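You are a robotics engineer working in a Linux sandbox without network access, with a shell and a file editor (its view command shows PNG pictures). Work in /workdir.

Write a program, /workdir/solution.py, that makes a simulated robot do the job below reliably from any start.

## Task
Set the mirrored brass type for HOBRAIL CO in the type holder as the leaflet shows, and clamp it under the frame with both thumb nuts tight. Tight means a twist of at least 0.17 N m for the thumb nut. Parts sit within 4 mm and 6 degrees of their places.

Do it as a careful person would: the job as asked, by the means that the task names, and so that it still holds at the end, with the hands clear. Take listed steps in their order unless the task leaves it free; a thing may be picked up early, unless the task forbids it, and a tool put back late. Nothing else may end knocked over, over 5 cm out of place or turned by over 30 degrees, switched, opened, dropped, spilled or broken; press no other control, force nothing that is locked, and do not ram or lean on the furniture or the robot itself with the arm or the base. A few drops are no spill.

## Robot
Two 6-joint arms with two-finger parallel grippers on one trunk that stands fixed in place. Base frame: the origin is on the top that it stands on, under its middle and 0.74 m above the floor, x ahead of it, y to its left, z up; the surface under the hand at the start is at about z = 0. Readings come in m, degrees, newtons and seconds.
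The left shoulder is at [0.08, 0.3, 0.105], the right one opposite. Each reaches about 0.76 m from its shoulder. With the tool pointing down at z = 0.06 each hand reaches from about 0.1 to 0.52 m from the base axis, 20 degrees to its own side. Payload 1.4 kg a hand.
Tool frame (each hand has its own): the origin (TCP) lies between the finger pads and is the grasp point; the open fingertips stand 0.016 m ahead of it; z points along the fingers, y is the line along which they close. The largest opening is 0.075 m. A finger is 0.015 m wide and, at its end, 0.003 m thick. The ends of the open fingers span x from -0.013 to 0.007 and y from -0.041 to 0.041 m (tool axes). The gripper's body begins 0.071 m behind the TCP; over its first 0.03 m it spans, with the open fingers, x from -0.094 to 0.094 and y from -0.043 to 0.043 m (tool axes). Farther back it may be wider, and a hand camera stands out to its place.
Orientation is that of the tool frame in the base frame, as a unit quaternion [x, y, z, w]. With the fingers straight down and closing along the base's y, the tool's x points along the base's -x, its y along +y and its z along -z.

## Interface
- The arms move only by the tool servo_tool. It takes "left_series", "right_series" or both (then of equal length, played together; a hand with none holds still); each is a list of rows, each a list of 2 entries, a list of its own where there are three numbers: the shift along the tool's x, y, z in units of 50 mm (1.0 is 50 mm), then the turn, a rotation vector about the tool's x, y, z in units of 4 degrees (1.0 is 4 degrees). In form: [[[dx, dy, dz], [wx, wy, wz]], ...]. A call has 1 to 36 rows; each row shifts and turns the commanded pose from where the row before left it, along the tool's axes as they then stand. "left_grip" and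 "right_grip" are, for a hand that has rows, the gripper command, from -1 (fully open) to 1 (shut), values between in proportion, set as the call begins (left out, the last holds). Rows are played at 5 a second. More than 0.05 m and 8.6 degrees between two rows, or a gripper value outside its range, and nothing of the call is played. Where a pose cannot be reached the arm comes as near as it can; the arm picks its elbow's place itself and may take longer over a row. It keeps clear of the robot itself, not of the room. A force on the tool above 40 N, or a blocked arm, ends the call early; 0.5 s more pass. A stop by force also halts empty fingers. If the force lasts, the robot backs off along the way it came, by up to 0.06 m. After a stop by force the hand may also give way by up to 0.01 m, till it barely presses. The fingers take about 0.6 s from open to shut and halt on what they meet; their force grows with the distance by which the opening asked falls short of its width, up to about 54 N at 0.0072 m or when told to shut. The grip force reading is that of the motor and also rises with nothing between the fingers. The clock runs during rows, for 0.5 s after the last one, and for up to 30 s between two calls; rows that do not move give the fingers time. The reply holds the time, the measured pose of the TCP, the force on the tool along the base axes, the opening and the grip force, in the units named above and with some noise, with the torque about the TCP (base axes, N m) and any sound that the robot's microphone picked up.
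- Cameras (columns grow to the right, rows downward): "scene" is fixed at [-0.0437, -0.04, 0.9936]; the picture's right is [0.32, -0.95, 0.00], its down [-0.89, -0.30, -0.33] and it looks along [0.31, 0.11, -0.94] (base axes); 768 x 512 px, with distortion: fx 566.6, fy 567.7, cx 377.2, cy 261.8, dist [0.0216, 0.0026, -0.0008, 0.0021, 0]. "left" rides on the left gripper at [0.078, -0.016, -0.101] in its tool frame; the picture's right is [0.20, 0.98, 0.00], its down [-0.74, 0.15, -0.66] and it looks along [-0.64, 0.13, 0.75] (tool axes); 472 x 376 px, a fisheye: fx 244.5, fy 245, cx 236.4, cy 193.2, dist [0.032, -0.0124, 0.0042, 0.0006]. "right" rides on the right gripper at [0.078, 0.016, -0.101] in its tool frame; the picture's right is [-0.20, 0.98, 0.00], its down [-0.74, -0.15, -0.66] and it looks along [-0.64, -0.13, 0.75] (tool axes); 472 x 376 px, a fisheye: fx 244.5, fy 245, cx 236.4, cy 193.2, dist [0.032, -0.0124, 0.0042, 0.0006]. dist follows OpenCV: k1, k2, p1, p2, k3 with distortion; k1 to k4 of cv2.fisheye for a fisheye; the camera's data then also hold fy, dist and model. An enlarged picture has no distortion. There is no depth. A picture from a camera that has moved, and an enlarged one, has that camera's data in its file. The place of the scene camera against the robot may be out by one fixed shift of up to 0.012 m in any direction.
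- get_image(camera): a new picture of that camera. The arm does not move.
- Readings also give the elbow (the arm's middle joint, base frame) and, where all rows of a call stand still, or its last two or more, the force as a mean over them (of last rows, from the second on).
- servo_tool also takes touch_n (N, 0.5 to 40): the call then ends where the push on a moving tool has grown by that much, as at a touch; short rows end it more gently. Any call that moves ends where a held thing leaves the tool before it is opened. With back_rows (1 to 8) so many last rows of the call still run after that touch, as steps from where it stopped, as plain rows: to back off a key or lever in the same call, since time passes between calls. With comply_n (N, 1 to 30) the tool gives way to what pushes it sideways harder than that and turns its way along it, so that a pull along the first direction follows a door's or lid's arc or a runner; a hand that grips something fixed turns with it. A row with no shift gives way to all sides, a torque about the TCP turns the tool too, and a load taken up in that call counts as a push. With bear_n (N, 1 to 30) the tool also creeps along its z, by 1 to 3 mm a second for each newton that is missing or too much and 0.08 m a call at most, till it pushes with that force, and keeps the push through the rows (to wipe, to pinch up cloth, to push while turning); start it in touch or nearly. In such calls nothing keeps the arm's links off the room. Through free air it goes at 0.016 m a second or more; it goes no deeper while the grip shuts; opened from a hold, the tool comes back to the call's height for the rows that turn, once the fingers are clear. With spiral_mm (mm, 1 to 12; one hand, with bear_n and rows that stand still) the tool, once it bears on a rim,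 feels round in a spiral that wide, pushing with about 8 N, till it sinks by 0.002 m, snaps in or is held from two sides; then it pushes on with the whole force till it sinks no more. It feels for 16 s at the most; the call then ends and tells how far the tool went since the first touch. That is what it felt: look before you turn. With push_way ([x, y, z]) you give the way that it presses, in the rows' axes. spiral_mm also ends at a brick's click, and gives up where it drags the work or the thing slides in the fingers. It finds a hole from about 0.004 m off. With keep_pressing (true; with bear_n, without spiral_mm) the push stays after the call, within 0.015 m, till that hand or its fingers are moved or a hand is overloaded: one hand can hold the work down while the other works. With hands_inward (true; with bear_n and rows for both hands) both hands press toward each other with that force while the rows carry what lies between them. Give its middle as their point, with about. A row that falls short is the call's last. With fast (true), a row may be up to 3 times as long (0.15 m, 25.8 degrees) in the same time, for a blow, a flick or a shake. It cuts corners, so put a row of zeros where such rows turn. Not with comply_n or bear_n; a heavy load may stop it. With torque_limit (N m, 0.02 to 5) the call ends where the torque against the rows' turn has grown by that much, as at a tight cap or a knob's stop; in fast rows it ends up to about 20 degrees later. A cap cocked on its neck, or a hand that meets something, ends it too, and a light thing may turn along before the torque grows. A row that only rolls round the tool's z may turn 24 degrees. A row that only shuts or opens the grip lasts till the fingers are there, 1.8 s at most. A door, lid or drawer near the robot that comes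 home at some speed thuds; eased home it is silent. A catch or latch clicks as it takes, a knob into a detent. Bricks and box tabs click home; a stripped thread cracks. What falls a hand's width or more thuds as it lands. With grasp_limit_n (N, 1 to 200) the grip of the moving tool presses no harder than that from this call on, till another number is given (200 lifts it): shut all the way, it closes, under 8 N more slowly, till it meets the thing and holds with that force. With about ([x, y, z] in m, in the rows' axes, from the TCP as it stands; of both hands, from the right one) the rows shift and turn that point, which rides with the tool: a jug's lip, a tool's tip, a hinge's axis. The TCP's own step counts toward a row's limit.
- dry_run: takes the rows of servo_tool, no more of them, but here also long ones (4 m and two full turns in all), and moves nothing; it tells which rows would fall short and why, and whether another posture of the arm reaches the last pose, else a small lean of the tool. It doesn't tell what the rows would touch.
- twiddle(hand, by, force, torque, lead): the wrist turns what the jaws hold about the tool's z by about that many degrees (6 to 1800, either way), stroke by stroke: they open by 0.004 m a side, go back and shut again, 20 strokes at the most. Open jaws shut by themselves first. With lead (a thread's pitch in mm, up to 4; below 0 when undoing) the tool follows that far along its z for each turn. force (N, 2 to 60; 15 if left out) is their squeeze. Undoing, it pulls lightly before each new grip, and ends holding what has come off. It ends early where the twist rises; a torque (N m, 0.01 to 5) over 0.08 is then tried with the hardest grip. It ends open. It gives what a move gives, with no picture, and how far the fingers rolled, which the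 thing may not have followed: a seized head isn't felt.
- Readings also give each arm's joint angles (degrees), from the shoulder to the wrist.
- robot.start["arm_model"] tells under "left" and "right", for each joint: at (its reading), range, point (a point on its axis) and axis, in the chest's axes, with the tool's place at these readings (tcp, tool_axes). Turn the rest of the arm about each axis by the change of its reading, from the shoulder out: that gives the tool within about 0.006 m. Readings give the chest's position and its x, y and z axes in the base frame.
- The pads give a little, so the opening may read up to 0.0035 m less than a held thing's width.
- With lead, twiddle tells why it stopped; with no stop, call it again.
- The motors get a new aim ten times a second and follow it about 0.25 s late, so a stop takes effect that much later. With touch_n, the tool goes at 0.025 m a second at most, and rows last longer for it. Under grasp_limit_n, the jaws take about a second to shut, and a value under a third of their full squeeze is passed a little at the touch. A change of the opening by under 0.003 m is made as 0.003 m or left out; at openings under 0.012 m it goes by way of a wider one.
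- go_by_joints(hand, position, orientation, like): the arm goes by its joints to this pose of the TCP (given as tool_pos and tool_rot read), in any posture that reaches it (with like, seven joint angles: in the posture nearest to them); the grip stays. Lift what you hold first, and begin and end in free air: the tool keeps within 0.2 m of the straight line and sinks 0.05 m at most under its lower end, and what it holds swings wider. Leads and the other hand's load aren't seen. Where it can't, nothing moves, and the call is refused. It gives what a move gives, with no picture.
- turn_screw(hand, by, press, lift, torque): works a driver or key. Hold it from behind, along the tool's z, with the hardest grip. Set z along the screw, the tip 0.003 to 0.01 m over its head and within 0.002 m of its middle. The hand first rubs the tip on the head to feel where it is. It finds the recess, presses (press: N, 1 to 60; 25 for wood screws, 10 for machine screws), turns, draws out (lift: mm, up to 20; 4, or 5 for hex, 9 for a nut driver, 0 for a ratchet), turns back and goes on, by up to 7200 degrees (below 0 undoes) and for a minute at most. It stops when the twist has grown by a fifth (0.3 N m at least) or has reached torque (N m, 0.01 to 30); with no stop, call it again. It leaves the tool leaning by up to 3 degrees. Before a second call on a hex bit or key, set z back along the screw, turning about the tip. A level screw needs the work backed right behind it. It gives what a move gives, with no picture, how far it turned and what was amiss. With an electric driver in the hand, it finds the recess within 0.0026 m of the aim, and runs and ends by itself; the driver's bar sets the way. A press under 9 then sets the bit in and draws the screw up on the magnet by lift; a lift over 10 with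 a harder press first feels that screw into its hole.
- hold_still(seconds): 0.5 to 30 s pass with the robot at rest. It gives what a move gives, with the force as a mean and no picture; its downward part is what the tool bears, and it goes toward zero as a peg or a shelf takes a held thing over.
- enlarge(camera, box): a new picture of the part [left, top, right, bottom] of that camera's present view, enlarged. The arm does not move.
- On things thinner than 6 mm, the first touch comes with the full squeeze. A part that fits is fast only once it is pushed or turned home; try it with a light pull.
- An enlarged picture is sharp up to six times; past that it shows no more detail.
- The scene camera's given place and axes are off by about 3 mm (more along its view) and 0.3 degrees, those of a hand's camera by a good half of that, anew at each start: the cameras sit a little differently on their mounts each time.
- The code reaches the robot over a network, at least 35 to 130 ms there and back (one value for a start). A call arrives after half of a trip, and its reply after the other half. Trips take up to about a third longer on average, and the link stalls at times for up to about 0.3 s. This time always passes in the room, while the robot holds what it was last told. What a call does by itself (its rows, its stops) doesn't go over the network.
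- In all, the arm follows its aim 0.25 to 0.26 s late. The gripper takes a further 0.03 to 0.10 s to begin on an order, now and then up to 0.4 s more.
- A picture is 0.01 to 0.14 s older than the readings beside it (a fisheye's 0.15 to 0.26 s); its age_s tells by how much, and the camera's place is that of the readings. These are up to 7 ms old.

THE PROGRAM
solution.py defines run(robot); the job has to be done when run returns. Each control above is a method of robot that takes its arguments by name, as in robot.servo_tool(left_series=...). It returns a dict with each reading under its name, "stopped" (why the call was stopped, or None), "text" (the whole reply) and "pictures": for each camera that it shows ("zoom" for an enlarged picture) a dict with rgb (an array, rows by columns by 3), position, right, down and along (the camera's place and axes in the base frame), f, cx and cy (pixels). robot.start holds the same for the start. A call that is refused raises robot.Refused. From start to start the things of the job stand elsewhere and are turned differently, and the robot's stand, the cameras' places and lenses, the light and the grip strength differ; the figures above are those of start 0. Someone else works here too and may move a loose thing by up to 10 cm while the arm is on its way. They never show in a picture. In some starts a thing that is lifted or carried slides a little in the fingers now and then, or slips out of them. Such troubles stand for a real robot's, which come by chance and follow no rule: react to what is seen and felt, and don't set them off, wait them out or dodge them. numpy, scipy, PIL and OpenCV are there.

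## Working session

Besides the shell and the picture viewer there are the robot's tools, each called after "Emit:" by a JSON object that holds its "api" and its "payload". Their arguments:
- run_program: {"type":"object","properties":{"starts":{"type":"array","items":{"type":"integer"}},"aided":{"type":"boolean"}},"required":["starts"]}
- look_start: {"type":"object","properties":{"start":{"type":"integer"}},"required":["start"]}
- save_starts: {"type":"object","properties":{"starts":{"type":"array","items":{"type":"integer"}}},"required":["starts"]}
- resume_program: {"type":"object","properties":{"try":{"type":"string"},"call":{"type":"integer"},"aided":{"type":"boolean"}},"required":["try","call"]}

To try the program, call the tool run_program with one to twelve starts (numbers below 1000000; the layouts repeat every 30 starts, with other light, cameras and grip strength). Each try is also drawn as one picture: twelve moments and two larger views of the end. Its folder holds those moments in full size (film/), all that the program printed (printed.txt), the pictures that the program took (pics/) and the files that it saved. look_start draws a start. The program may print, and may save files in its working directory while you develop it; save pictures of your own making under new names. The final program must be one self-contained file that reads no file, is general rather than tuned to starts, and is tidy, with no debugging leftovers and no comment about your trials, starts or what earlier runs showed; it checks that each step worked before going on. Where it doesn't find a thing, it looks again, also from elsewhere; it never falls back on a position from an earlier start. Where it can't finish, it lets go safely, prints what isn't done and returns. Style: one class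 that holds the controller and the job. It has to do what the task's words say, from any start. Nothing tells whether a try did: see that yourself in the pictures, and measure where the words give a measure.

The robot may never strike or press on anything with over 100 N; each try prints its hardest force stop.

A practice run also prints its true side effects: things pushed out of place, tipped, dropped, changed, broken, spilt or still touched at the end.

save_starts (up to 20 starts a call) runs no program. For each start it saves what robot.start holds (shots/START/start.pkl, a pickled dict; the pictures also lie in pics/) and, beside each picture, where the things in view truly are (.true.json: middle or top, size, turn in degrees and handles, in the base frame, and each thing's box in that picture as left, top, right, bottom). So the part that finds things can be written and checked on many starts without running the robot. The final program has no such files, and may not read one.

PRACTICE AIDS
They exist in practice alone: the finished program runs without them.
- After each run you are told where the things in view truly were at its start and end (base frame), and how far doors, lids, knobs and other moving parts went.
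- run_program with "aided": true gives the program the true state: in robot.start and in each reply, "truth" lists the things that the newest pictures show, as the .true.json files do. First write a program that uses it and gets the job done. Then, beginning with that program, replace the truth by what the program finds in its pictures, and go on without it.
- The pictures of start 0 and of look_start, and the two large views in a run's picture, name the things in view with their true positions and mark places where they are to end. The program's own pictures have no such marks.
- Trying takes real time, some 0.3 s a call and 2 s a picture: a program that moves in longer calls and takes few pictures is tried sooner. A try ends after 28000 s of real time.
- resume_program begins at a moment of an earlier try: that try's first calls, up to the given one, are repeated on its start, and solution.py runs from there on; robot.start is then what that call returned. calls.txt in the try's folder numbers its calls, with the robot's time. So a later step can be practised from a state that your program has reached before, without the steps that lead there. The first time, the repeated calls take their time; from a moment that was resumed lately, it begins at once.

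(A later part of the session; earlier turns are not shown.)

View /workdir/dev/chk202_1.png

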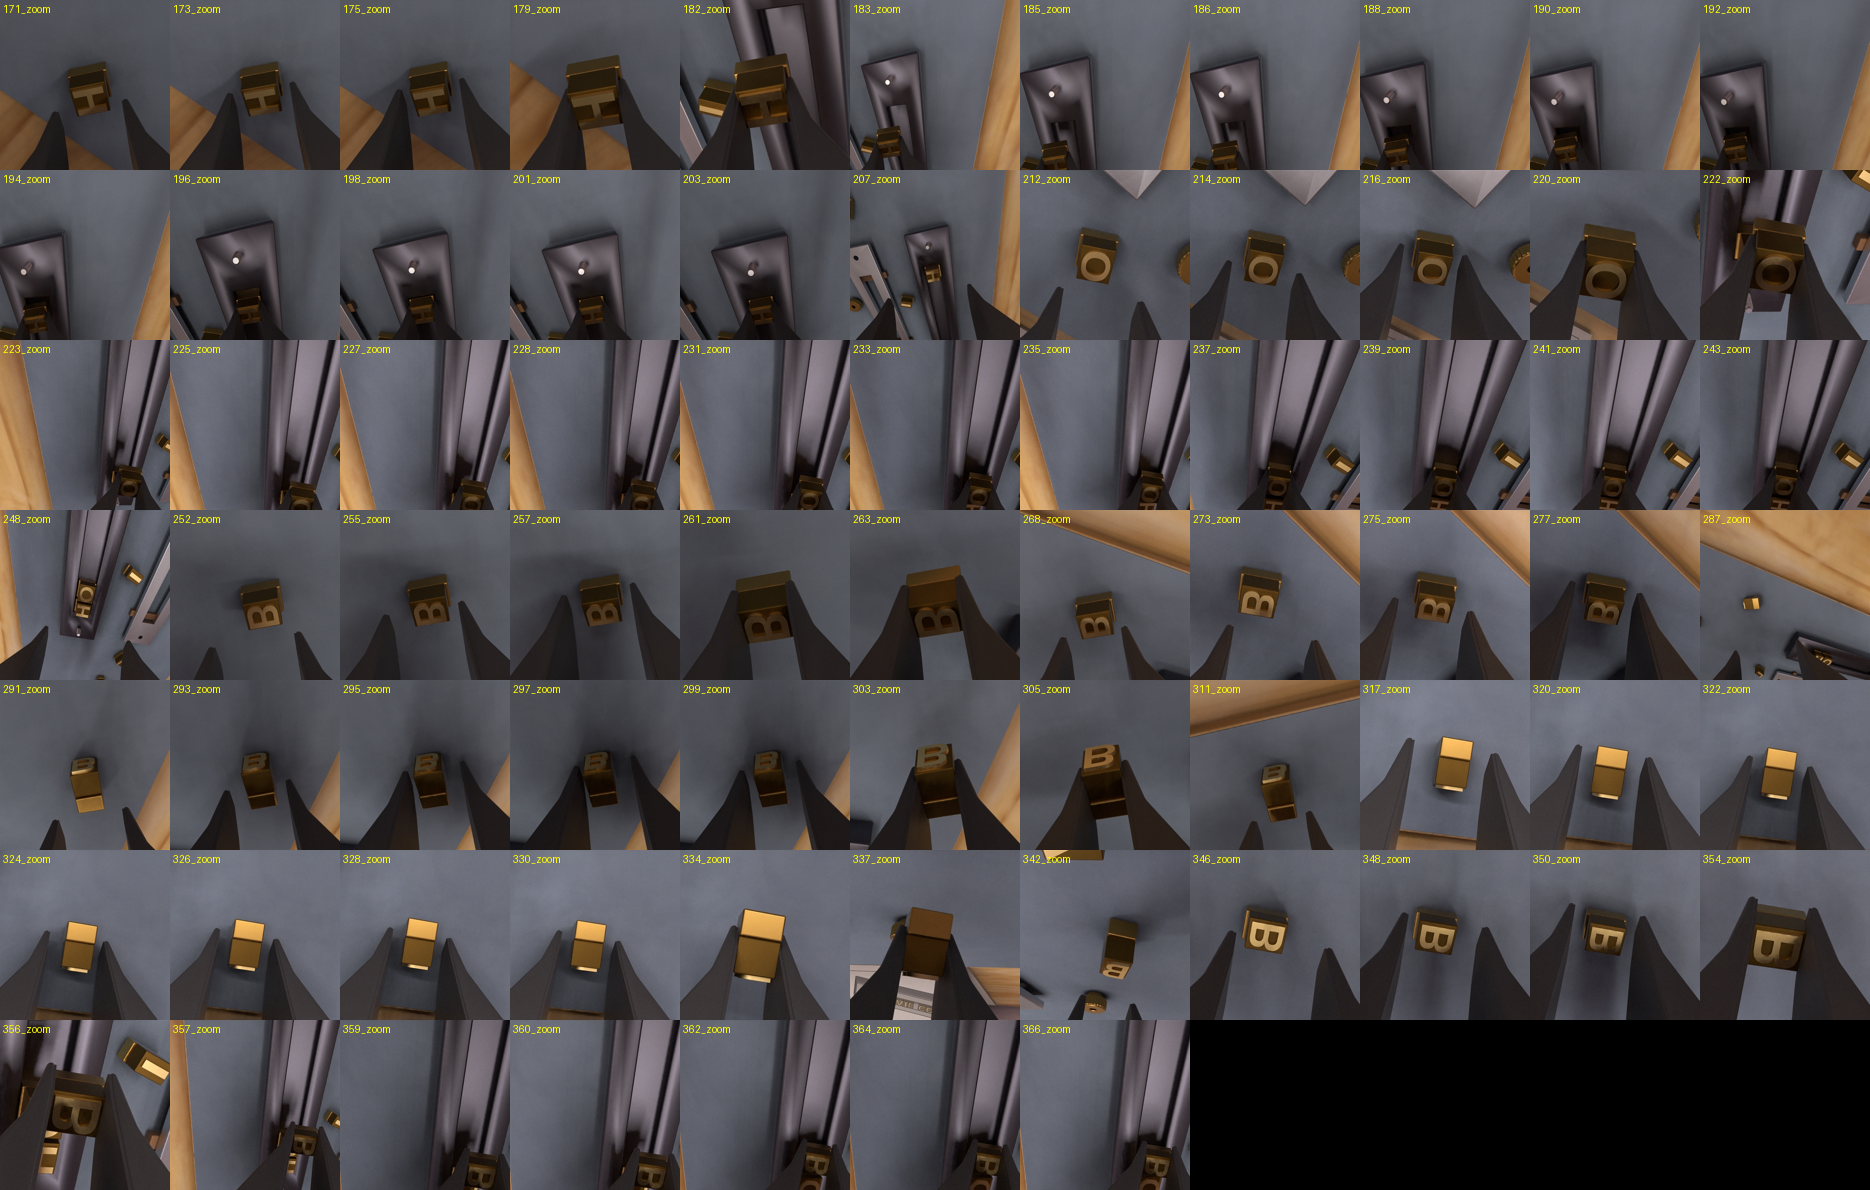

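```bash
cd /workdir; sed -n '570,852p' solution.py
```

```text
    @staticmethod
    def camera_pose(picture):
        return pose(np.array(picture["position"]) * 1000, orthonormal([picture[key] for key in ("right", "down", "along")]))

    def frame_box(self, camera, points):
        """The part of a camera's view that holds the points, or None if they are out of sight."""
        lens = self.scene.lens if camera == "scene" else self.arms[camera].lens
        eye = self.camera_pose(lens) if camera == "scene" else self.tool(camera) @ self.arms[camera].mount
        local = carry(inverse(eye), points)
        radius = np.linalg.norm(local[:, :2], axis=1) + 1e-9
        angle = np.arctan2(radius, local[:, 2])
        reach = np.tan(np.minimum(angle, 1.4)) if camera == "scene" else angle * (1 + lens["dist"][0] * angle ** 2)
        pixels = local[:, :2] * (reach / radius * lens["f"])[:, None] + [lens["cx"], lens["cy"]]
        size = np.array(lens["rgb"].shape[1::-1])
        low, high = np.clip(pixels.min(0), 0, size), np.clip(pixels.max(0), 0, size)
        if (high - low).min() < 4:
            return None
        half = np.minimum(np.maximum((high - low) / 2, size / 12), 135 if camera != "scene" else size / 2)
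        middle = np.clip((low + high) / 2, half, size - half)
        return np.r_[middle - half, middle + half].clip(0).tolist()

    def shoot(self, camera, points):
        """An enlarged picture of the points, with the camera's corrected pose."""
        box = self.frame_box(camera, points)
        picture = box and self.call("enlarge", camera=camera, box=box)["pictures"].get("zoom")
        if picture is None:
            return None
        view = Record(camera=camera, image=cv2.GaussianBlur(np.log(picture["rgb"].astype(np.float32) + 25), (0, 0), 0.6),
                      focal=picture["f"], centre=np.array([picture["cx"], picture["cy"]]), given=self.camera_pose(picture))
        self.register(view)
        return view

    def register(self, view):
        """Works out, from the present calibration, where a picture was taken and what blocks its view."""
        if view.camera == "scene":
            view.pose = pose([0, 0, self.scene.errors[0]]) @ view.given
            view.device, view.pivot, view.basis, view.hulls = self.scene, view.pose[:3, 3], np.eye(6)[:, 2:3], []
            view.jitter = np.diag([0.1, 0.1, 0.1, 0.05, 0.05, 0.01]) ** 2
            view.blockers = [planes for hand in HANDS for planes in self.limbs(hand, self.joints(hand))]
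            return
        hand = view.camera
        arm, tool = self.arms[hand], self.tool(hand)
        view.pose = tool @ pose(arm.mount_error) @ inverse(self.reading(hand)) @ view.given
        view.device, view.pivot, view.basis = arm, tool[:3, 3], self.corrected(hand, self.joints(hand))[1]
        view.jitter = np.diag([1.8, 1.8, 1.3, 0.4, 0.4, 0.4]) ** 2
        view.hulls = [carry(tool, hull) for hull in hand_hulls(self.opening(hand))]
        view.blockers = [solid(hull) - [0, 0, 0, 0.5] for hull in view.hulls]

    @staticmethod
    def project(view, points):
        """The pixels of points, and which of them lie in the picture."""
        local = (points - view.pose[:3, 3]) @ view.pose[:3, :3]
        pixels = local[..., :2] / np.maximum(local[..., 2:], 1) * view.focal + view.centre
        inside = (local[..., 2] > 20) & (pixels > 2).all(-1) & (pixels < np.array(view.image.shape[1::-1]) - 3).all(-1)
        return pixels, inside

    @staticmethod
    def sample(view, pixels):
        return cv2.remap(view.image, pixels.astype(np.float32), None, cv2.INTER_LINEAR, borderMode=cv2.BORDER_REPLICATE)

    @staticmethod
    def facing(shape, eye):
        """Which of a shape's edge points show from an eye given in its own frame."""
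        sight = eye - shape.points
        across = abs((sight * shape.normals).sum(-1)) <= 0.13 * np.linalg.norm(sight[..., :2], axis=-1)
        return across & ~hidden(shape.points, eye, shape.solids)

    def obstacles(self, *but):
        """The solids of all parts but the given ones."""
        return [planes for part in self.parts if all(part is not other for other in but)
                and (where := self.whereabouts(part)) is not None for planes in placed(part.shape.solids, where)]

    def assembly(self, part):
        """A part's shape, for the holder with all that is set in it, and the parts that make it up."""
        members = [other for other in self.parts if other.seat is not None and part is self.holder]
        return joined(part.shape, [(other.shape, other.seat) for other in members]), [part] + members

    def whereabouts(self, part):
        for hand, arm in self.arms.items():
            if arm.load is part:
                return self.tool(hand) @ inverse(arm.grasp)
        return part.pose if part.seat is None else self.holder.pose @ part.seat

    # ---- Model fitting ----

    def edge_profiles(self, view, shape, where, shown, reach):
        """Looks for edges across each model edge: their offsets, strengths and change with the pose."""
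        points = carry(where, shape.points[shown])
        pixels, inside = self.project(view, points)
        run = self.project(view, points + shape.runs[shown] @ where[:3, :3].T)[0] - pixels
        length = np.linalg.norm(run, axis=1, keepdims=True) + 1e-6
        along = run / length
        across = along @ [[0, 1], [-1, 0]]
        grid = (pixels[:, None, None] + across[:, None, None] * np.arange(-reach - 2, reach + 3)[:, None]
                + (along * length.clip(2, 20))[:, None, None] * np.linspace(-0.4, 0.4, 5)[:, None, None])
        profile = self.sample(view, grid.reshape(len(points), -1, 2)).reshape(len(points), 5, -1, 3).mean(1)
        slope = np.sqrt(((profile[:, 2:] - profile[:, :-2]) ** 2).mean(2))
        before, here, after = slope[:, :-2], slope[:, 1:-1], slope[:, 2:]
        offsets = np.arange(-reach, reach + 1) + np.clip((before - after) / np.minimum(before - 2 * here + after, -1e-6) / 2, -0.5, 0.5)
        strengths = ((here > before) & (here >= after) & inside[:, None]) * here ** 2 / (here ** 2 + shape.faint ** 2)
        depth = np.maximum((points - view.pose[:3, 3]) @ view.pose[:3, 2], 1)[:, None]
        pull = np.c_[across * view.focal, -(across * (pixels - view.centre)).sum(1)] / depth @ view.pose[:3, :3].T
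        return offsets, strengths, np.c_[pull, np.radians(np.cross(points - where[:3, 3], pull))]

    def fit(self, view, shape, guess, spread, occluders, start=None):
        """Fits a shape's pose to the picture's edges, given a guess with a covariance; None if it is out of sight."""
        where = guess if start is None else start
        prior, eye = np.linalg.inv(spread), view.pose[:3, 3]

        def showing():
            points = carry(where, shape.points)
            shown = self.facing(shape, carry(inverse(where), eye))
            total = shown.sum()
            shown &= self.project(view, points)[1]
            shown[shown] = ~hidden(points[shown], eye, occluders)
            return shown, shown.sum() / total

        shown, share = showing()
        if shown.sum() < 16:
            return None
        jacobian = self.edge_profiles(view, shape, where, shown, 1)[2]
        scale = np.sqrt((jacobian[:, :3] ** 2).sum(1).mean())
        search = spread if start is None else np.linalg.inv(prior + jacobian.T @ jacobian / len(jacobian) * 4 / scale ** 2)
        blur = min(14, np.sqrt(np.einsum("ij,jk,ik", jacobian, search, jacobian) / len(jacobian)) / 1.5)
        while blur > 1:
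            reach = int(blur * 5) + 3
            _, strengths, jacobian = self.edge_profiles(view, shape, where, shown, reach)
            reward = (0.7 * np.minimum(gaussian_filter1d(strengths, blur) * blur * 2.5, 1)
                      + 0.3 * gaussian_filter1d(maximum_filter1d(strengths, int(blur) + 1), blur / 2))
            reward[:, [0, -1]] = reward.mean()
            step, moved = np.zeros(6), difference(where, guess)
            for _ in range(5):
                trials = step + self.random.standard_normal((700, 6)) @ np.linalg.cholesky(search).T
                trials[0] = step
                cells = np.clip(np.rint(trials @ jacobian.T).astype(int) + reach, 0, 2 * reach)
                worth = 400 * reward[np.arange(len(reward)), cells].mean(1) - (((trials + moved) @ prior) * (trials + moved)).sum(1)
                best = trials[np.argsort(-worth)[:30]]
                step, search = best[:8].mean(0), 0.7 * np.cov(best.T) + 0.3 * search
            where = nudged(where, step)
            search = np.linalg.inv(prior + jacobian.T @ jacobian / len(jacobian) * 9 / blur ** 2)
            blur /= 2.4
        shown, share = showing()
        if shown.sum() < 16:
            return None
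        for width in np.array([2, 1.6, 1.3, 1.1, 1, 1, 1]) * max(0.8, scale / 4):
            offsets, strengths, jacobian = self.edge_profiles(view, shape, where, shown, int(3 * width) + 1)
            weights = strengths * np.exp(-0.5 * (offsets / width) ** 2)
            total = weights.sum(1)
            trust = total / (total + 0.15)
            gain = min(1, 60 / len(total)) / max(0.8, scale / 4) ** 2
            information = prior + gain * (jacobian.T * trust) @ jacobian
            pull = gain * (jacobian.T * trust) @ ((weights * offsets).sum(1) / (total + 1e-9))
            where = nudged(where, np.linalg.solve(information, pull - prior @ difference(where, guess)))
        moved = difference(where, guess)
        return Record(shape=shape, pose=where, guess=guess, spread=np.linalg.inv(information), prior=spread, share=share,
                      score=np.minimum(weights.max(1) * 1.2, 1).mean(), strain=np.sqrt(moved @ prior @ moved), shown=shown, view=view)

    @staticmethod
    def merit(found):
        return found.score - 0.003 * found.strain ** 2

    def best_fit(self, view, shape, guess, spread, occluders, starts=()):
        """The best of fits from the given starts and, while none is convincing, from random ones."""
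        best, root = None, np.linalg.cholesky(spread)
        for attempt, start in enumerate([*starts, None] + [nudged(guess, root @ self.random.normal(0, 1.2, 6)) for _ in range(7)]):
            if best is not None and best.score > 0.9 - 0.02 * attempt and attempt >= len(starts):
                break
            found = self.fit(view, shape, guess, spread, occluders, start)
            if found and (best is None or self.merit(found) > self.merit(best)):
                best = found
        return best

    def view_spread(self, view, where, place, turn, askew=False):
        """How far a lying part may seem to be from its guess: by its own freedom and by the camera's errors."""
        move = lever(where[:3, 3] - view.pivot)
        camera = view.basis @ view.device.spread @ view.basis.T + view.jitter
        return move @ camera @ move.T + np.diag([place, place, 0.4, 0.15, 0.15, turn] + askew * np.array([1, 1, 4, 6, 6, 2])) ** 2

    def absorb(self, found):
        """Learns the camera's errors from a fit, and returns the part's pose as it then appears."""
        view, device = found.view, found.view.device
        gain = -device.spread @ (lever(found.guess[:3, 3] - view.pivot) @ view.basis).T @ np.linalg.inv(found.prior)
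        device.errors = device.errors + gain @ difference(found.pose, found.guess)
        device.spread = device.spread - gain @ (found.prior - found.spread) @ gain.T
        relative = inverse(view.pose) @ found.pose
        self.register(view)
        return view.pose @ relative

    def glyph_match(self, view, shape, where, occluders):
        """How well the block's top shows its letter, from -1 to 1."""
        points = carry(where, shape.glyph.points)
        pixels, shown = self.project(view, points)
        shown &= ~hidden(points, view.pose[:3, 3], occluders)
        if shown.mean() < 0.5:
            return 0.0
        return np.nan_to_num(np.corrcoef(self.sample(view, pixels[None, shown])[0].mean(1), shape.glyph.ink[shown])[0, 1])

    def by_window(self, view, where):
        """The frame's pose, slid along its length to where the sides of its window are seen to end."""
        eye, slides = view.pose[:3, 3], np.arange(-30, 22, 0.25)
        end = np.sign(carry(inverse(where), eye)[0])
        across = np.add.outer([-WINDOW_SIZE[1] / 2, WINDOW_SIZE[1] / 2], np.arange(-3, 3.1, 0.25))
        points = carry(where, np.dstack(np.broadcast_arrays(end * (WINDOW_SIZE[0] / 2 + slides), across.reshape(-1, 1), FRAME_SIZE[2])))
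        pixels, shown = self.project(view, points)
        colours = self.sample(view, pixels).reshape(*across.shape, -1, 3)
        sharpness = abs(colours[:, 3:] - colours[:, :-3]).max((1, 3)).clip(0, 0.2).mean(0)
        evidence = np.cumsum((sharpness - 0.1) * (shown & ~hidden(points, eye, view.blockers)).all(0))
        return where @ pose([end * slides[np.argmax(evidence - 0.01 * abs(slides))], 0, 0])

    # ---- Search on a plane ----

    def edge_maps(self, view, centre, radius, cell):
        """Edge strength in eight directions, on a grid in the level plane through centre."""
        half = int(radius / cell)
        steps = np.arange(-2 * half, 2 * half + 1) * cell / 2
        points = np.dstack([*np.meshgrid(steps, steps), np.zeros((len(steps),) * 2)]) + centre
        pixels, inside = self.project(view, points)
        image = cv2.GaussianBlur(self.sample(view, pixels), (0, 0), 0.8)
        dx, dy = (cv2.Sobel(image, cv2.CV_32F, i, 1 - i, scale=0.25) for i in (1, 0))
        power, cos, sin = (dx * dx + dy * dy).mean(2) + 1e-9, (dx * dx - dy * dy).mean(2), 2 * (dx * dy).mean(2)
        ridge = (power / cv2.dilate(power, np.ones((3, 3)))) ** 2
        strength = inside * ridge * power / (power + 0.06 ** 2)
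        layers = []
        for angle in np.arange(8) * np.pi / 4:
            match = np.maximum(0, (cos * float(np.cos(angle)) + sin * float(np.sin(angle))) / power) ** 2
            layers.append(cv2.GaussianBlur(cv2.dilate(strength * match, np.ones((3, 3))), (0, 0), 1.0)[::2, ::2])
        return Record(layers=np.array(layers), points=points[::2, ::2], origin=points[0, 0], cell=cell, eye=view.pose[:3, 3])

    @staticmethod
    def cast(maps, points):
        """The cells of the edge maps in which points appear."""
        rays = points - maps.eye
        scale = (maps.origin[2] - maps.eye[2]) / np.minimum(rays[..., 2:], -5)
        return (maps.eye + rays * scale - maps.origin)[..., :2] / maps.cell

    def blank(self, maps, corners, margin):
        """Wipes the edges of a known thing from the maps."""
        mask = np.zeros(maps.layers.shape[1:], np.uint8)
        hull = cv2.convexHull(np.int32(self.cast(maps, corners).clip(-2e4, 2e4)))
        cv2.polylines(cv2.fillConvexPoly(mask, hull, 1), [hull], True, 1, int(2 * margin / maps.cell) + 1)
        maps.layers[:, mask > 0] = 0

    def sweep(self, maps, shape, guess, yaws, radius, peaks=1):
        """Scores a part turned by each yaw and shifted about a guess; returns (score, pose) pairs, best first."""
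        stride = max(1, len(shape.points) // 170)
        shape = Record(points=shape.points[::stride], runs=shape.runs[::stride], normals=shape.normals[::stride],
                       solids=shape.solids, corners=shape.corners)
        middle = carry(guess, shape.corners).mean(0)
        lying = np.array([pose(middle, [0, 0, yaw]) @ pose(-middle) @ guess for yaw in yaws])
        turns, places = lying[:, :3, :3], lying[:, None, :3, 3]
        shown = self.facing(shape, (maps.eye - places) @ turns)
        cells, ends = (self.cast(maps, points @ turns.transpose(0, 2, 1) + places)
                       for points in (shape.points, shape.points + shape.runs))
        runs = ends - cells
        weights = (np.linalg.norm(runs, axis=-1).clip(0, 4 / maps.cell) * shown).astype(np.float32)
        bins = np.rint(np.arctan2(runs[..., 1], runs[..., 0]) * 8 / np.pi + 4).astype(int) % 8
        span = int(radius / maps.cell)
        windows = sliding_window_view(maps.layers, (2 * span + 1,) * 2, axis=(1, 2))
        cells = np.rint(cells).astype(int) - span
        shown &= ((cells >= 0) & (cells < windows.shape[1])).all(-1)
        results = []
        for i, use in enumerate(shown):
            scores = np.tensordot(weights[i, use], windows[bins[i, use], cells[i, use, 1], cells[i, use, 0]], 1)
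            for _ in range(peaks):
                row, column = np.unravel_index(scores.argmax(), scores.shape)
                offset = np.array([column - span, row - span, 0]) * maps.cell
                results.append((scores[row, column] / weights[i].sum(), pose(offset) @ lying[i]))
                scores[max(0, row - 20):row + 21, max(0, column - 20):column + 21] = 0
        return sorted(results, key=lambda result: -result[0])

    def locate(self, view, part, guess, place, turn):
        """Finds a lying part near a guess that is good to place (mm) and turn (degrees); None if it is not there."""
        shape, members = self.assembly(part)
        spread = self.view_spread(view, guess, place, turn, part.askew)
        size = np.ptp(shape.corners[:, 0]) / 2
        cell = 1.0 if size < 30 else 2.0
        radius, swing = 2.5 * np.sqrt(spread[0, 0] + spread[1, 1]), 2.5 * np.sqrt(spread[5, 5])
        count = int(swing * size / cell / 100)
        maps = self.edge_maps(view, guess[:3, 3] + [0, 0, shape.plane], radius + size + 45, cell)
        starts = self.sweep(maps, shape, guess, np.linspace(-swing, swing, 2 * count + 3) * (count > 0), radius)
        return self.best_fit(view, shape, guess, spread, view.blockers + self.obstacles(*members), [None, starts[0][1], starts[1][1]])

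    # ---- Calibration ----
```

```bash
cd /workdir; sed -n '1053,1135p;1230,1268p;1361,1516p;1620,1647p' solution.py
```

```text
    def judge(self, found):
        """Rates a fit from 0 to about 1, by its edges, its colour and its letter."""
        shape, view = found.shape, found.view
        merit = found.score + 0.08 * (shape.name == "nut")
        middle = shape.corners.mean(0)
        points = carry(found.pose, middle + (shape.points[found.shown] - middle) * 0.7)
        colours = self.sample(view, self.project(view, points)[0][None])[0]
        golden = (colours[:, 0] - colours[:, 2] > 0.3).mean()
        if shape.glyph is not None and found.pose[2, 2] > 0.8:
            merit = 0.6 * merit + 0.45 * self.glyph_match(view, shape, found.pose, view.blockers)
        # Steel may mirror the wooden table, so a golden tint counts only a little against it.
        return merit - (max(0, 0.6 - golden) if shape.brass else 0.15 * golden)

    def explained(self, found):
        """The share of the picture's edges on and around a fitted part that its model accounts for."""
        shape, view, cell = found.shape, found.view, 3
        middle = carry(found.pose, shape.corners).mean(0)
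        centre, scale = self.project(view, middle)[0], view.focal / np.linalg.norm(middle - view.pose[:3, 3]) / cell
        patch = self.sample(view, np.dstack(np.meshgrid(*[np.arange(-75, 76)] * 2)) * scale + centre)
        slopes = [cv2.Sobel(cv2.GaussianBlur(patch, (0, 0), 0.8), cv2.CV_32F, i, 1 - i) for i in (0, 1)]
        power = np.sqrt(sum((slope ** 2).mean(2) for slope in slopes)).clip(0.12, 0.5) - 0.12

        def cells(points):
            return np.int32((self.project(view, carry(found.pose, points))[0] - centre) / scale + 75.5)

        area, lines = np.zeros((2, 151, 151), np.uint8)
        cv2.fillConvexPoly(area, cv2.convexHull(cells(shape.corners * 1.25 - shape.corners.mean(0) * 0.25)), 1)
        ends = [cells((shape.points + shape.runs * side)[found.shown]) for side in (-0.5, 0.5)]
        cv2.polylines(lines, np.stack(ends, 1), False, 1, 5)
        return (power * lines).sum() / ((power * (area | lines)).sum() + 1e-6)

    def standout(self, found):
        """How much a fitted part differs in colour from what lies around it, on nearly all its sides."""
        view = found.view
        hull = cv2.convexHull(np.float32(self.project(view, carry(found.pose, found.shape.corners))[0]))[:, 0]
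        rim = np.vstack([np.linspace(a, b, int(np.linalg.norm(b - a) / 2) + 1, endpoint=False) for a, b in outline(hull)])
        *inner, outer = self.sample(view, rim.mean(0) + np.multiply.outer([0.5, 0.75, 1.35], rim - rim.mean(0)))
        return np.quantile(abs(inner - outer).max((0, 2)), 0.15)

    def identify(self, view, maps, centres, kinds, askew):
        """The part, out of (shape, way of lying) kinds, that best explains the edges near one of the centres."""
        trials = []
        for centre, (shape, rest) in itertools.product(centres, kinds):
            upright = rest[2, 2] > 0.99
            yaws = np.arange(0, (shape.period or 1) if upright else 360, 12 if askew else 7.5)
            for rank, (score, start) in enumerate(self.sweep(maps, shape, pose(centre) @ rest, yaws, 11)[:3]):
                if upright and shape.glyph is not None:
                    score = 0.8 * score + 0.15 * self.glyph_match(view, shape, start, [])
                trials.append((score - 0.04 * rank * (not upright), shape, start))
        trials.sort(key=lambda trial: -trial[0])
        fixed, fits = self.obstacles(*self.loose()), []
        for score, shape, start in trials[:24 if askew else 8]:
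            found = score > 0.2 and self.fit(view, shape, start, self.view_spread(view, start, 1.2, 4, askew), view.blockers + fixed)
            if found and found.share > 0.6 and clearance(carry(found.pose, shape.corners).mean(0)[None], fixed)[0] > 1:
                found.merit = self.judge(found)
                found.rating = found.merit + 0.5 * self.explained(found)
                if not shape.brass:
                    # The corner of any grey thing has the edges of a spacer, but it doesn't stand alone.
                    found.rating += 0.8 * min(0.25, self.standout(found)) - 0.12
                fits.append(found)
        return max(fits, key=lambda found: found.rating + 0.06 * (found.pose[2, 2] > 0.8), default=None)

    def convincing(self, found, askew):
        """Whether a fit shows a real part. It takes more askew, off the board or where a hand met nothing; less after a vain search."""
        middle, eye = carry(found.pose, found.shape.corners).mean(0), found.view.pose[:3, 3]
        set_twins = self.obstacles(*[part for part in self.parts if part.seat is None or part.shape is not found.shape])
        if clearance(middle[None], self.walls)[0] < 6 or hidden(middle[None] * 1.4 - eye * 0.4, eye, set_twins)[0]:
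            return False
        doubt = 0.1 * sum(np.linalg.norm((middle - place)[:2]) < 15 for place in self.phantoms) - 0.06 * min(2, self.vain_searches)
        if found.view.camera == "scene":
            return found.merit > 0.56 + doubt
        return found.rating > (1.19 if askew else 1.03 if self.off_board(middle) < -5 else 1.11) + doubt

    def footings(self, eye, point, askew):
        """Where a part seen toward a point would be: its place on the floor, or its middle on whatever the sight meets."""
        ray = (point - eye) / (point[2] - eye[2])
        if askew:
            middles = eye + np.outer(np.arange(70, 8, -1) - eye[2], ray)
            room = np.minimum(clearance(middles, self.obstacles(*self.loose())), middles[:, 2] - BOARD_TOP * (self.off_board(middles) < 0))
            return [middles[np.argmax(room < 9.5)]]
        middles = [(eye + ray * (floor + 15 - eye[2]), floor) for floor in (BOARD_TOP, 0.0)]
        return [np.r_[middle[:2], floor] for middle, floor in middles if floor in self.floors(middle)]

    def inspect(self, centre, askew):
        """Takes a look at a place, from as close by as a hand can, and notes the parts that show there."""
        centre = np.r_[centre[:2], BOARD_TOP]
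        inward = rotation([0, 0, heading(self.board[:3, 3] - centre)])[:, 0]
        for short, hand in itertools.product((0, 40, 80), self.nearer_first(centre)):
            target = self.nearest(hand, self.vantages(hand, centre + inward * short, (120,), 12))
            if target is not None and self.arms[hand].load is None:
                self.make_way(hand)
                self.grip(hand, 75)
                self.travel(hand, target, 120)
                return self.take_stock(hand, centre, 75, askew)

    def take_stock(self, hand, centre, radius, askew=False):
        """Gives the places of the new parts that this hand's camera shows around centre to parts of their kinds."""
        view = self.shoot(hand, centre + box_corners((-radius - 10, -radius - 10, 0), (radius + 10, radius + 10, 25)))
        for manner in ("upright", "flat", "askew")[:2 + askew]:
            for found in sorted(self.spot(view, centre, radius, manner), key=lambda found: -found.rating):
                twins = sorted((part for part in self.loose() if part.shape is found.shape), key=lambda part: part.pose is not None)
                if twins[0].pose is None or (len(twins) == 1 and manner == "upright" and found.merit > 0.85):
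                    twins[0].askew = manner == "askew"
                    twins[0].pose = self.settled(twins[0], found.pose)

    @staticmethod
    def lose(part, place=None):
        """Forgets a part's pose, but not the place to look for it first."""
        place = carry(part.pose, part.shape.corners).mean(0) if place is None else place
        part.pose, part.trace = None, np.r_[place[:2], BOARD_TOP]

    def search(self, *parts):
        """Looks for small parts until all are known; tells whether they are."""
        for place, askew in self.clues():
            self.inspect(place, askew)
            if all(part.pose is not None for part in parts):
                return True
        self.vain_searches += 1
        return False

    # ---- Planning ----

    def around(self, hand, part, where, margin):
        """The points that a picture of a part should hold; of a long one, the stretch from the camera to past the fingers."""
        if part.shape.small:
            return carry(where, box_corners(part.shape.corners.min(0) - margin, part.shape.corners.max(0) + margin))
        tool = self.tool(hand)
        eye, tip = carry(tool, [self.arms[hand].mount[:3, 3], TIP])
        ahead = rotation([0, 0, heading(-tool[:3, 0])])
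        ends = np.array([eye - ahead[:, 0] * 15, tip + ahead[:, 0] * (margin + 35)])
        ends[:, 2] = where[2, 3] + part.shape.plane
        return np.vstack([ends + ahead[:, 1] * side for side in (-36, 36)])

    def look_at(self, hand, part, place, turn):
        """The pose of a lying part as this hand's camera sees it now; None if it is not where it was."""
        view = self.shoot(hand, self.around(hand, part, part.pose, 20))
        found = view and self.locate(view, part, part.pose, place, turn)
        if not found or found.share < 0.25 or found.strain > 7 or self.judge(found) < (0.56 if part.shape.small else 0.45):
            return None
        if part.askew and (self.settled(part, found.pose) - found.pose)[2, 3] > 9:
            self.phantoms.append(carry(part.pose, part.shape.corners).mean(0))
            return None
        if part is self.frame:
            found.pose = self.by_window(view, found.pose)
        seen = self.absorb(found)
        part.pose = self.settled(part, seen)
        return seen

    def settled(self, part, seen):
        """The pose in which a part seen so must lie on the floor under it."""
        if part.askew:
            corners = carry(seen, part.shape.corners)
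            return pose([0, 0, max(0, min(self.floors(corners.mean(0))) - corners[:, 2].min())]) @ seen
        spins = [pose(turn=[0, 0, yaw]) for yaw in range(0, 360, 360 if part.shape.period else 30)]
        rest = max((rest @ spin for rest in part.shape.rests for spin in spins), key=lambda rest: rest[2, :3] @ seen[2, :3])
        if part.shape.period == 0:
            seen = seen @ pose(turn=[0, 0, (heading(seen[2]) - heading(rest[2])) * (abs(rest[2, 2]) < 0.5)])
        middle = carry(seen, part.shape.corners).mean(0)
        floor = min(self.floors(middle), key=lambda floor: abs(floor + rest[2, 3] - seen[2, 3]))
        flat = pose([0, 0, floor + part.raised], [0, 0, heading((seen @ inverse(rest))[:3, 0])]) @ rest
        flat[:2, 3] += (middle - carry(flat, part.shape.corners).mean(0))[:2]
        return flat

    def close_on(self, hand, part, grasp):
        """Shuts the fingers round a part, aiming by the hand's camera on the way down; returns the grasp as last seen."""
        self.make_way(hand)
        self.grip(hand, grasp.width + 14)
        self.travel(hand, pose([0, 0, 45]) @ part.pose @ grasp.pose)
        for height, place, turn in ((18, 4, 4), (1, 2, 2)):
            for _ in range(3):
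                seen = self.look_at(hand, part, place, turn)
                if seen is None:
                    return None
                target = pose([0, 0, height]) @ seen @ grasp.pose
                if height > 1 or np.linalg.norm(difference(target, self.tool(hand))[:2]) < 2.5:
                    break
                self.move(hand, pose([0, 0, 17]) @ target)
            self.move(hand, target, step=8)
        for attempt in range(5):
            if self.state["stopped"]:
                return None
            seen = self.look_at(hand, part, 2, 2)
            if seen is None or attempt == 4 or (abs(difference(seen @ grasp.pose, self.tool(hand))[:3]) < [1.3, 1.3, 1]).all():
                break
            self.move(hand, seen @ grasp.pose)
        actual = inverse(part.pose if seen is None else seen) @ self.tool(hand)
        self.grip(hand, 0, grasp_limit_n=30 if part.shape.small else 200)
        self.play(hand, [STILL] * 2)
        return actual

    def pick(self, hand, part, grasp, lift=45):
        """Takes a part and lifts it; tells whether it is held."""
        arm, actual = self.arms[hand], self.close_on(hand, part, grasp)
        if actual is not None and self.opening(hand) < 6:
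            self.phantoms.append(carry(part.pose, part.shape.corners).mean(0))
        # Slanting fingers may meet a block's foot, which is wider than its head.
        widest = FOOT_DEPTH if grasp.width == HEAD_DEPTH and not grasp.final else grasp.width
        if actual is None or not grasp.width - 2 < self.opening(hand) + 0.6 < widest + 2:
            return False
        arm.load, arm.grasp, part.raised, part.askew = part, self.squared(actual, grasp), 0.0, False
        self.shift(hand, [0, 0, lift], step=10)
        return self.check_load(hand)

    @staticmethod
    def squared(actual, grasp):
        """The grasp once the closing pads have centred the part and turned it flat against them."""
        error = difference(inverse(actual), inverse(grasp.pose))
        return inverse(nudged(inverse(grasp.pose), error * [1, 0, 1, 0, 1, 0]))

    def check_load(self, hand, view=None):
        """Measures how the held part sits in the fingers, in a given picture only if it has slid; tells whether it is there."""
        arm, tool = self.arms[hand], self.tool(hand)
        part, guess, given = arm.load, tool @ inverse(arm.grasp), view is not None
        if self.opening(hand) < 6:
            return False
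        view = view or self.shoot(hand, self.around(hand, part, guess, 12))
        occluders = view.blockers + self.obstacles(part)

        def freedom(slide, tilt):
            return spread_along(tool, [slide, 0.8, slide, 0.5, tilt, 0.5])

        near = self.fit(view, part.shape, guess, freedom(0.6, 1) if given else freedom(1.5, 3), occluders)
        if not given or near and near.score < 0.72:
            starts = [pose([0, 0, -drop]) @ guess for drop in (0, 4, 8, 12)]
            far = self.best_fit(view, part.shape, guess, freedom(4, 8), occluders, starts[:4 if near is None or near.score < 0.8 else 1])
            if far and far.score > max(0.5, near.score + (0.12 if given else 0.02) if near else 0):
                guess = far.pose
            elif near and near.score > 0.5 and not given:
                guess = near.pose
            elif not given:
                return False
        arm.grasp = inverse(self.by_window(view, guess) if part is self.frame else guess) @ tool
        return True

    def release(self, hand, width):
        """Opens the fingers a little and lifts them clear."""
        self.grip(hand, width + 9)
        self.arms[hand].load = None
        self.shift(hand, [0, 0, 40], step=10)

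    def put_down(self, hand, where):
        """Sets the held part down at a free place and looks how it then lies."""
        arm = self.arms[hand]
        part, width = arm.load, self.opening(hand)
        self.travel(hand, pose([0, 0, 40]) @ self.eased(part, where, arm.grasp) @ arm.grasp)
        if self.check_load(hand) or self.opening(hand) > 6:
            target = self.eased(part, where, arm.grasp) @ arm.grasp
            self.move(hand, pose([0, 0, 7]) @ target, step=10)
            self.move(hand, pose([0, 0, -3]) @ target, step=3)
        part.pose = self.settled(part, self.tool(hand) @ inverse(arm.grasp))
        self.release(hand, width)
        if part.shape.small:
            self.lose(part)
            self.take_stock(hand, part.trace, 25)
        elif self.look_at(hand, part, 3, 2) is None:
            self.find_long(part)

    def give_up(self, hand, part, shunned=None):
        """Frees the hand of a part, and forgets where the part is unless it is seen put down."""
        arm = self.arms[hand]
        if arm.load is not part or self.opening(hand) < 6:
            self.lose(part, self.tool(hand)[:3, 3])
            self.release(hand, part.shape.width + 5)
            return
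        held = self.tool(hand) @ inverse(arm.grasp)
        ways = [resting(part.shape.corners, turn_of(where)) for where in (self.settled(part, held), held)]
        if part is self.frame:
            places = [self.frame_home @ pose(turn=[0, 0, yaw - heading(held[:3, 0])]) for yaw in (0, 180)]
            part.raised = self.frame_home[2, 3] - BOARD_TOP
        else:
            places = [pose(spot, [0, 0, yaw]) for spot in self.free_spots(part, shunned) for yaw in range(0, 360, 30)]
        stops = [place @ way for way in ways for place in places]
        targets = np.array([self.eased(part, stop, arm.grasp) @ arm.grasp for stop in stops])
        efforts = self.efforts(hand, targets, [round(self.opening(hand)) + 14] * len(stops), self.obstacles(part))
        self.put_down(hand, stops[int(np.argmin(efforts + np.repeat([0, 9], len(places))))])

    # ---- Cramped parts ----

    def fetch(self, part, seat):
        """Gets a part into a hand that can take it to its seat, by way of free places if need be; returns that hand."""
        for _ in range(25):
            if self.state["t"] > self.deadline:
                break
            if part.pose is None and not (self.search(part) if part.shape.small else self.find_long(part)):
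                return None
            move = self.plan(part, seat)
            if move is None:
                if not (self.make_room(part) or self.draw_out(part) or part.shape.small and self.rake(part)):
                    self.lose(part)
                    self.phantoms.append(part.trace)
                continue
            target, askew = part.pose @ move.grasp.pose, part.askew
            if not self.pick(move.hand, part, move.grasp):
                self.arms[move.hand].misses.append(target)
                self.give_up(move.hand, part)
            elif askew and part is self.frame:
                # Only from its rests does the frame come level into the fingers.
                self.give_up(move.hand, part)
            elif move.stop is None:
                return move.hand
            else:
                self.put_down(move.hand, move.stop)
        return None

    # ---- Working in the holder ----
```

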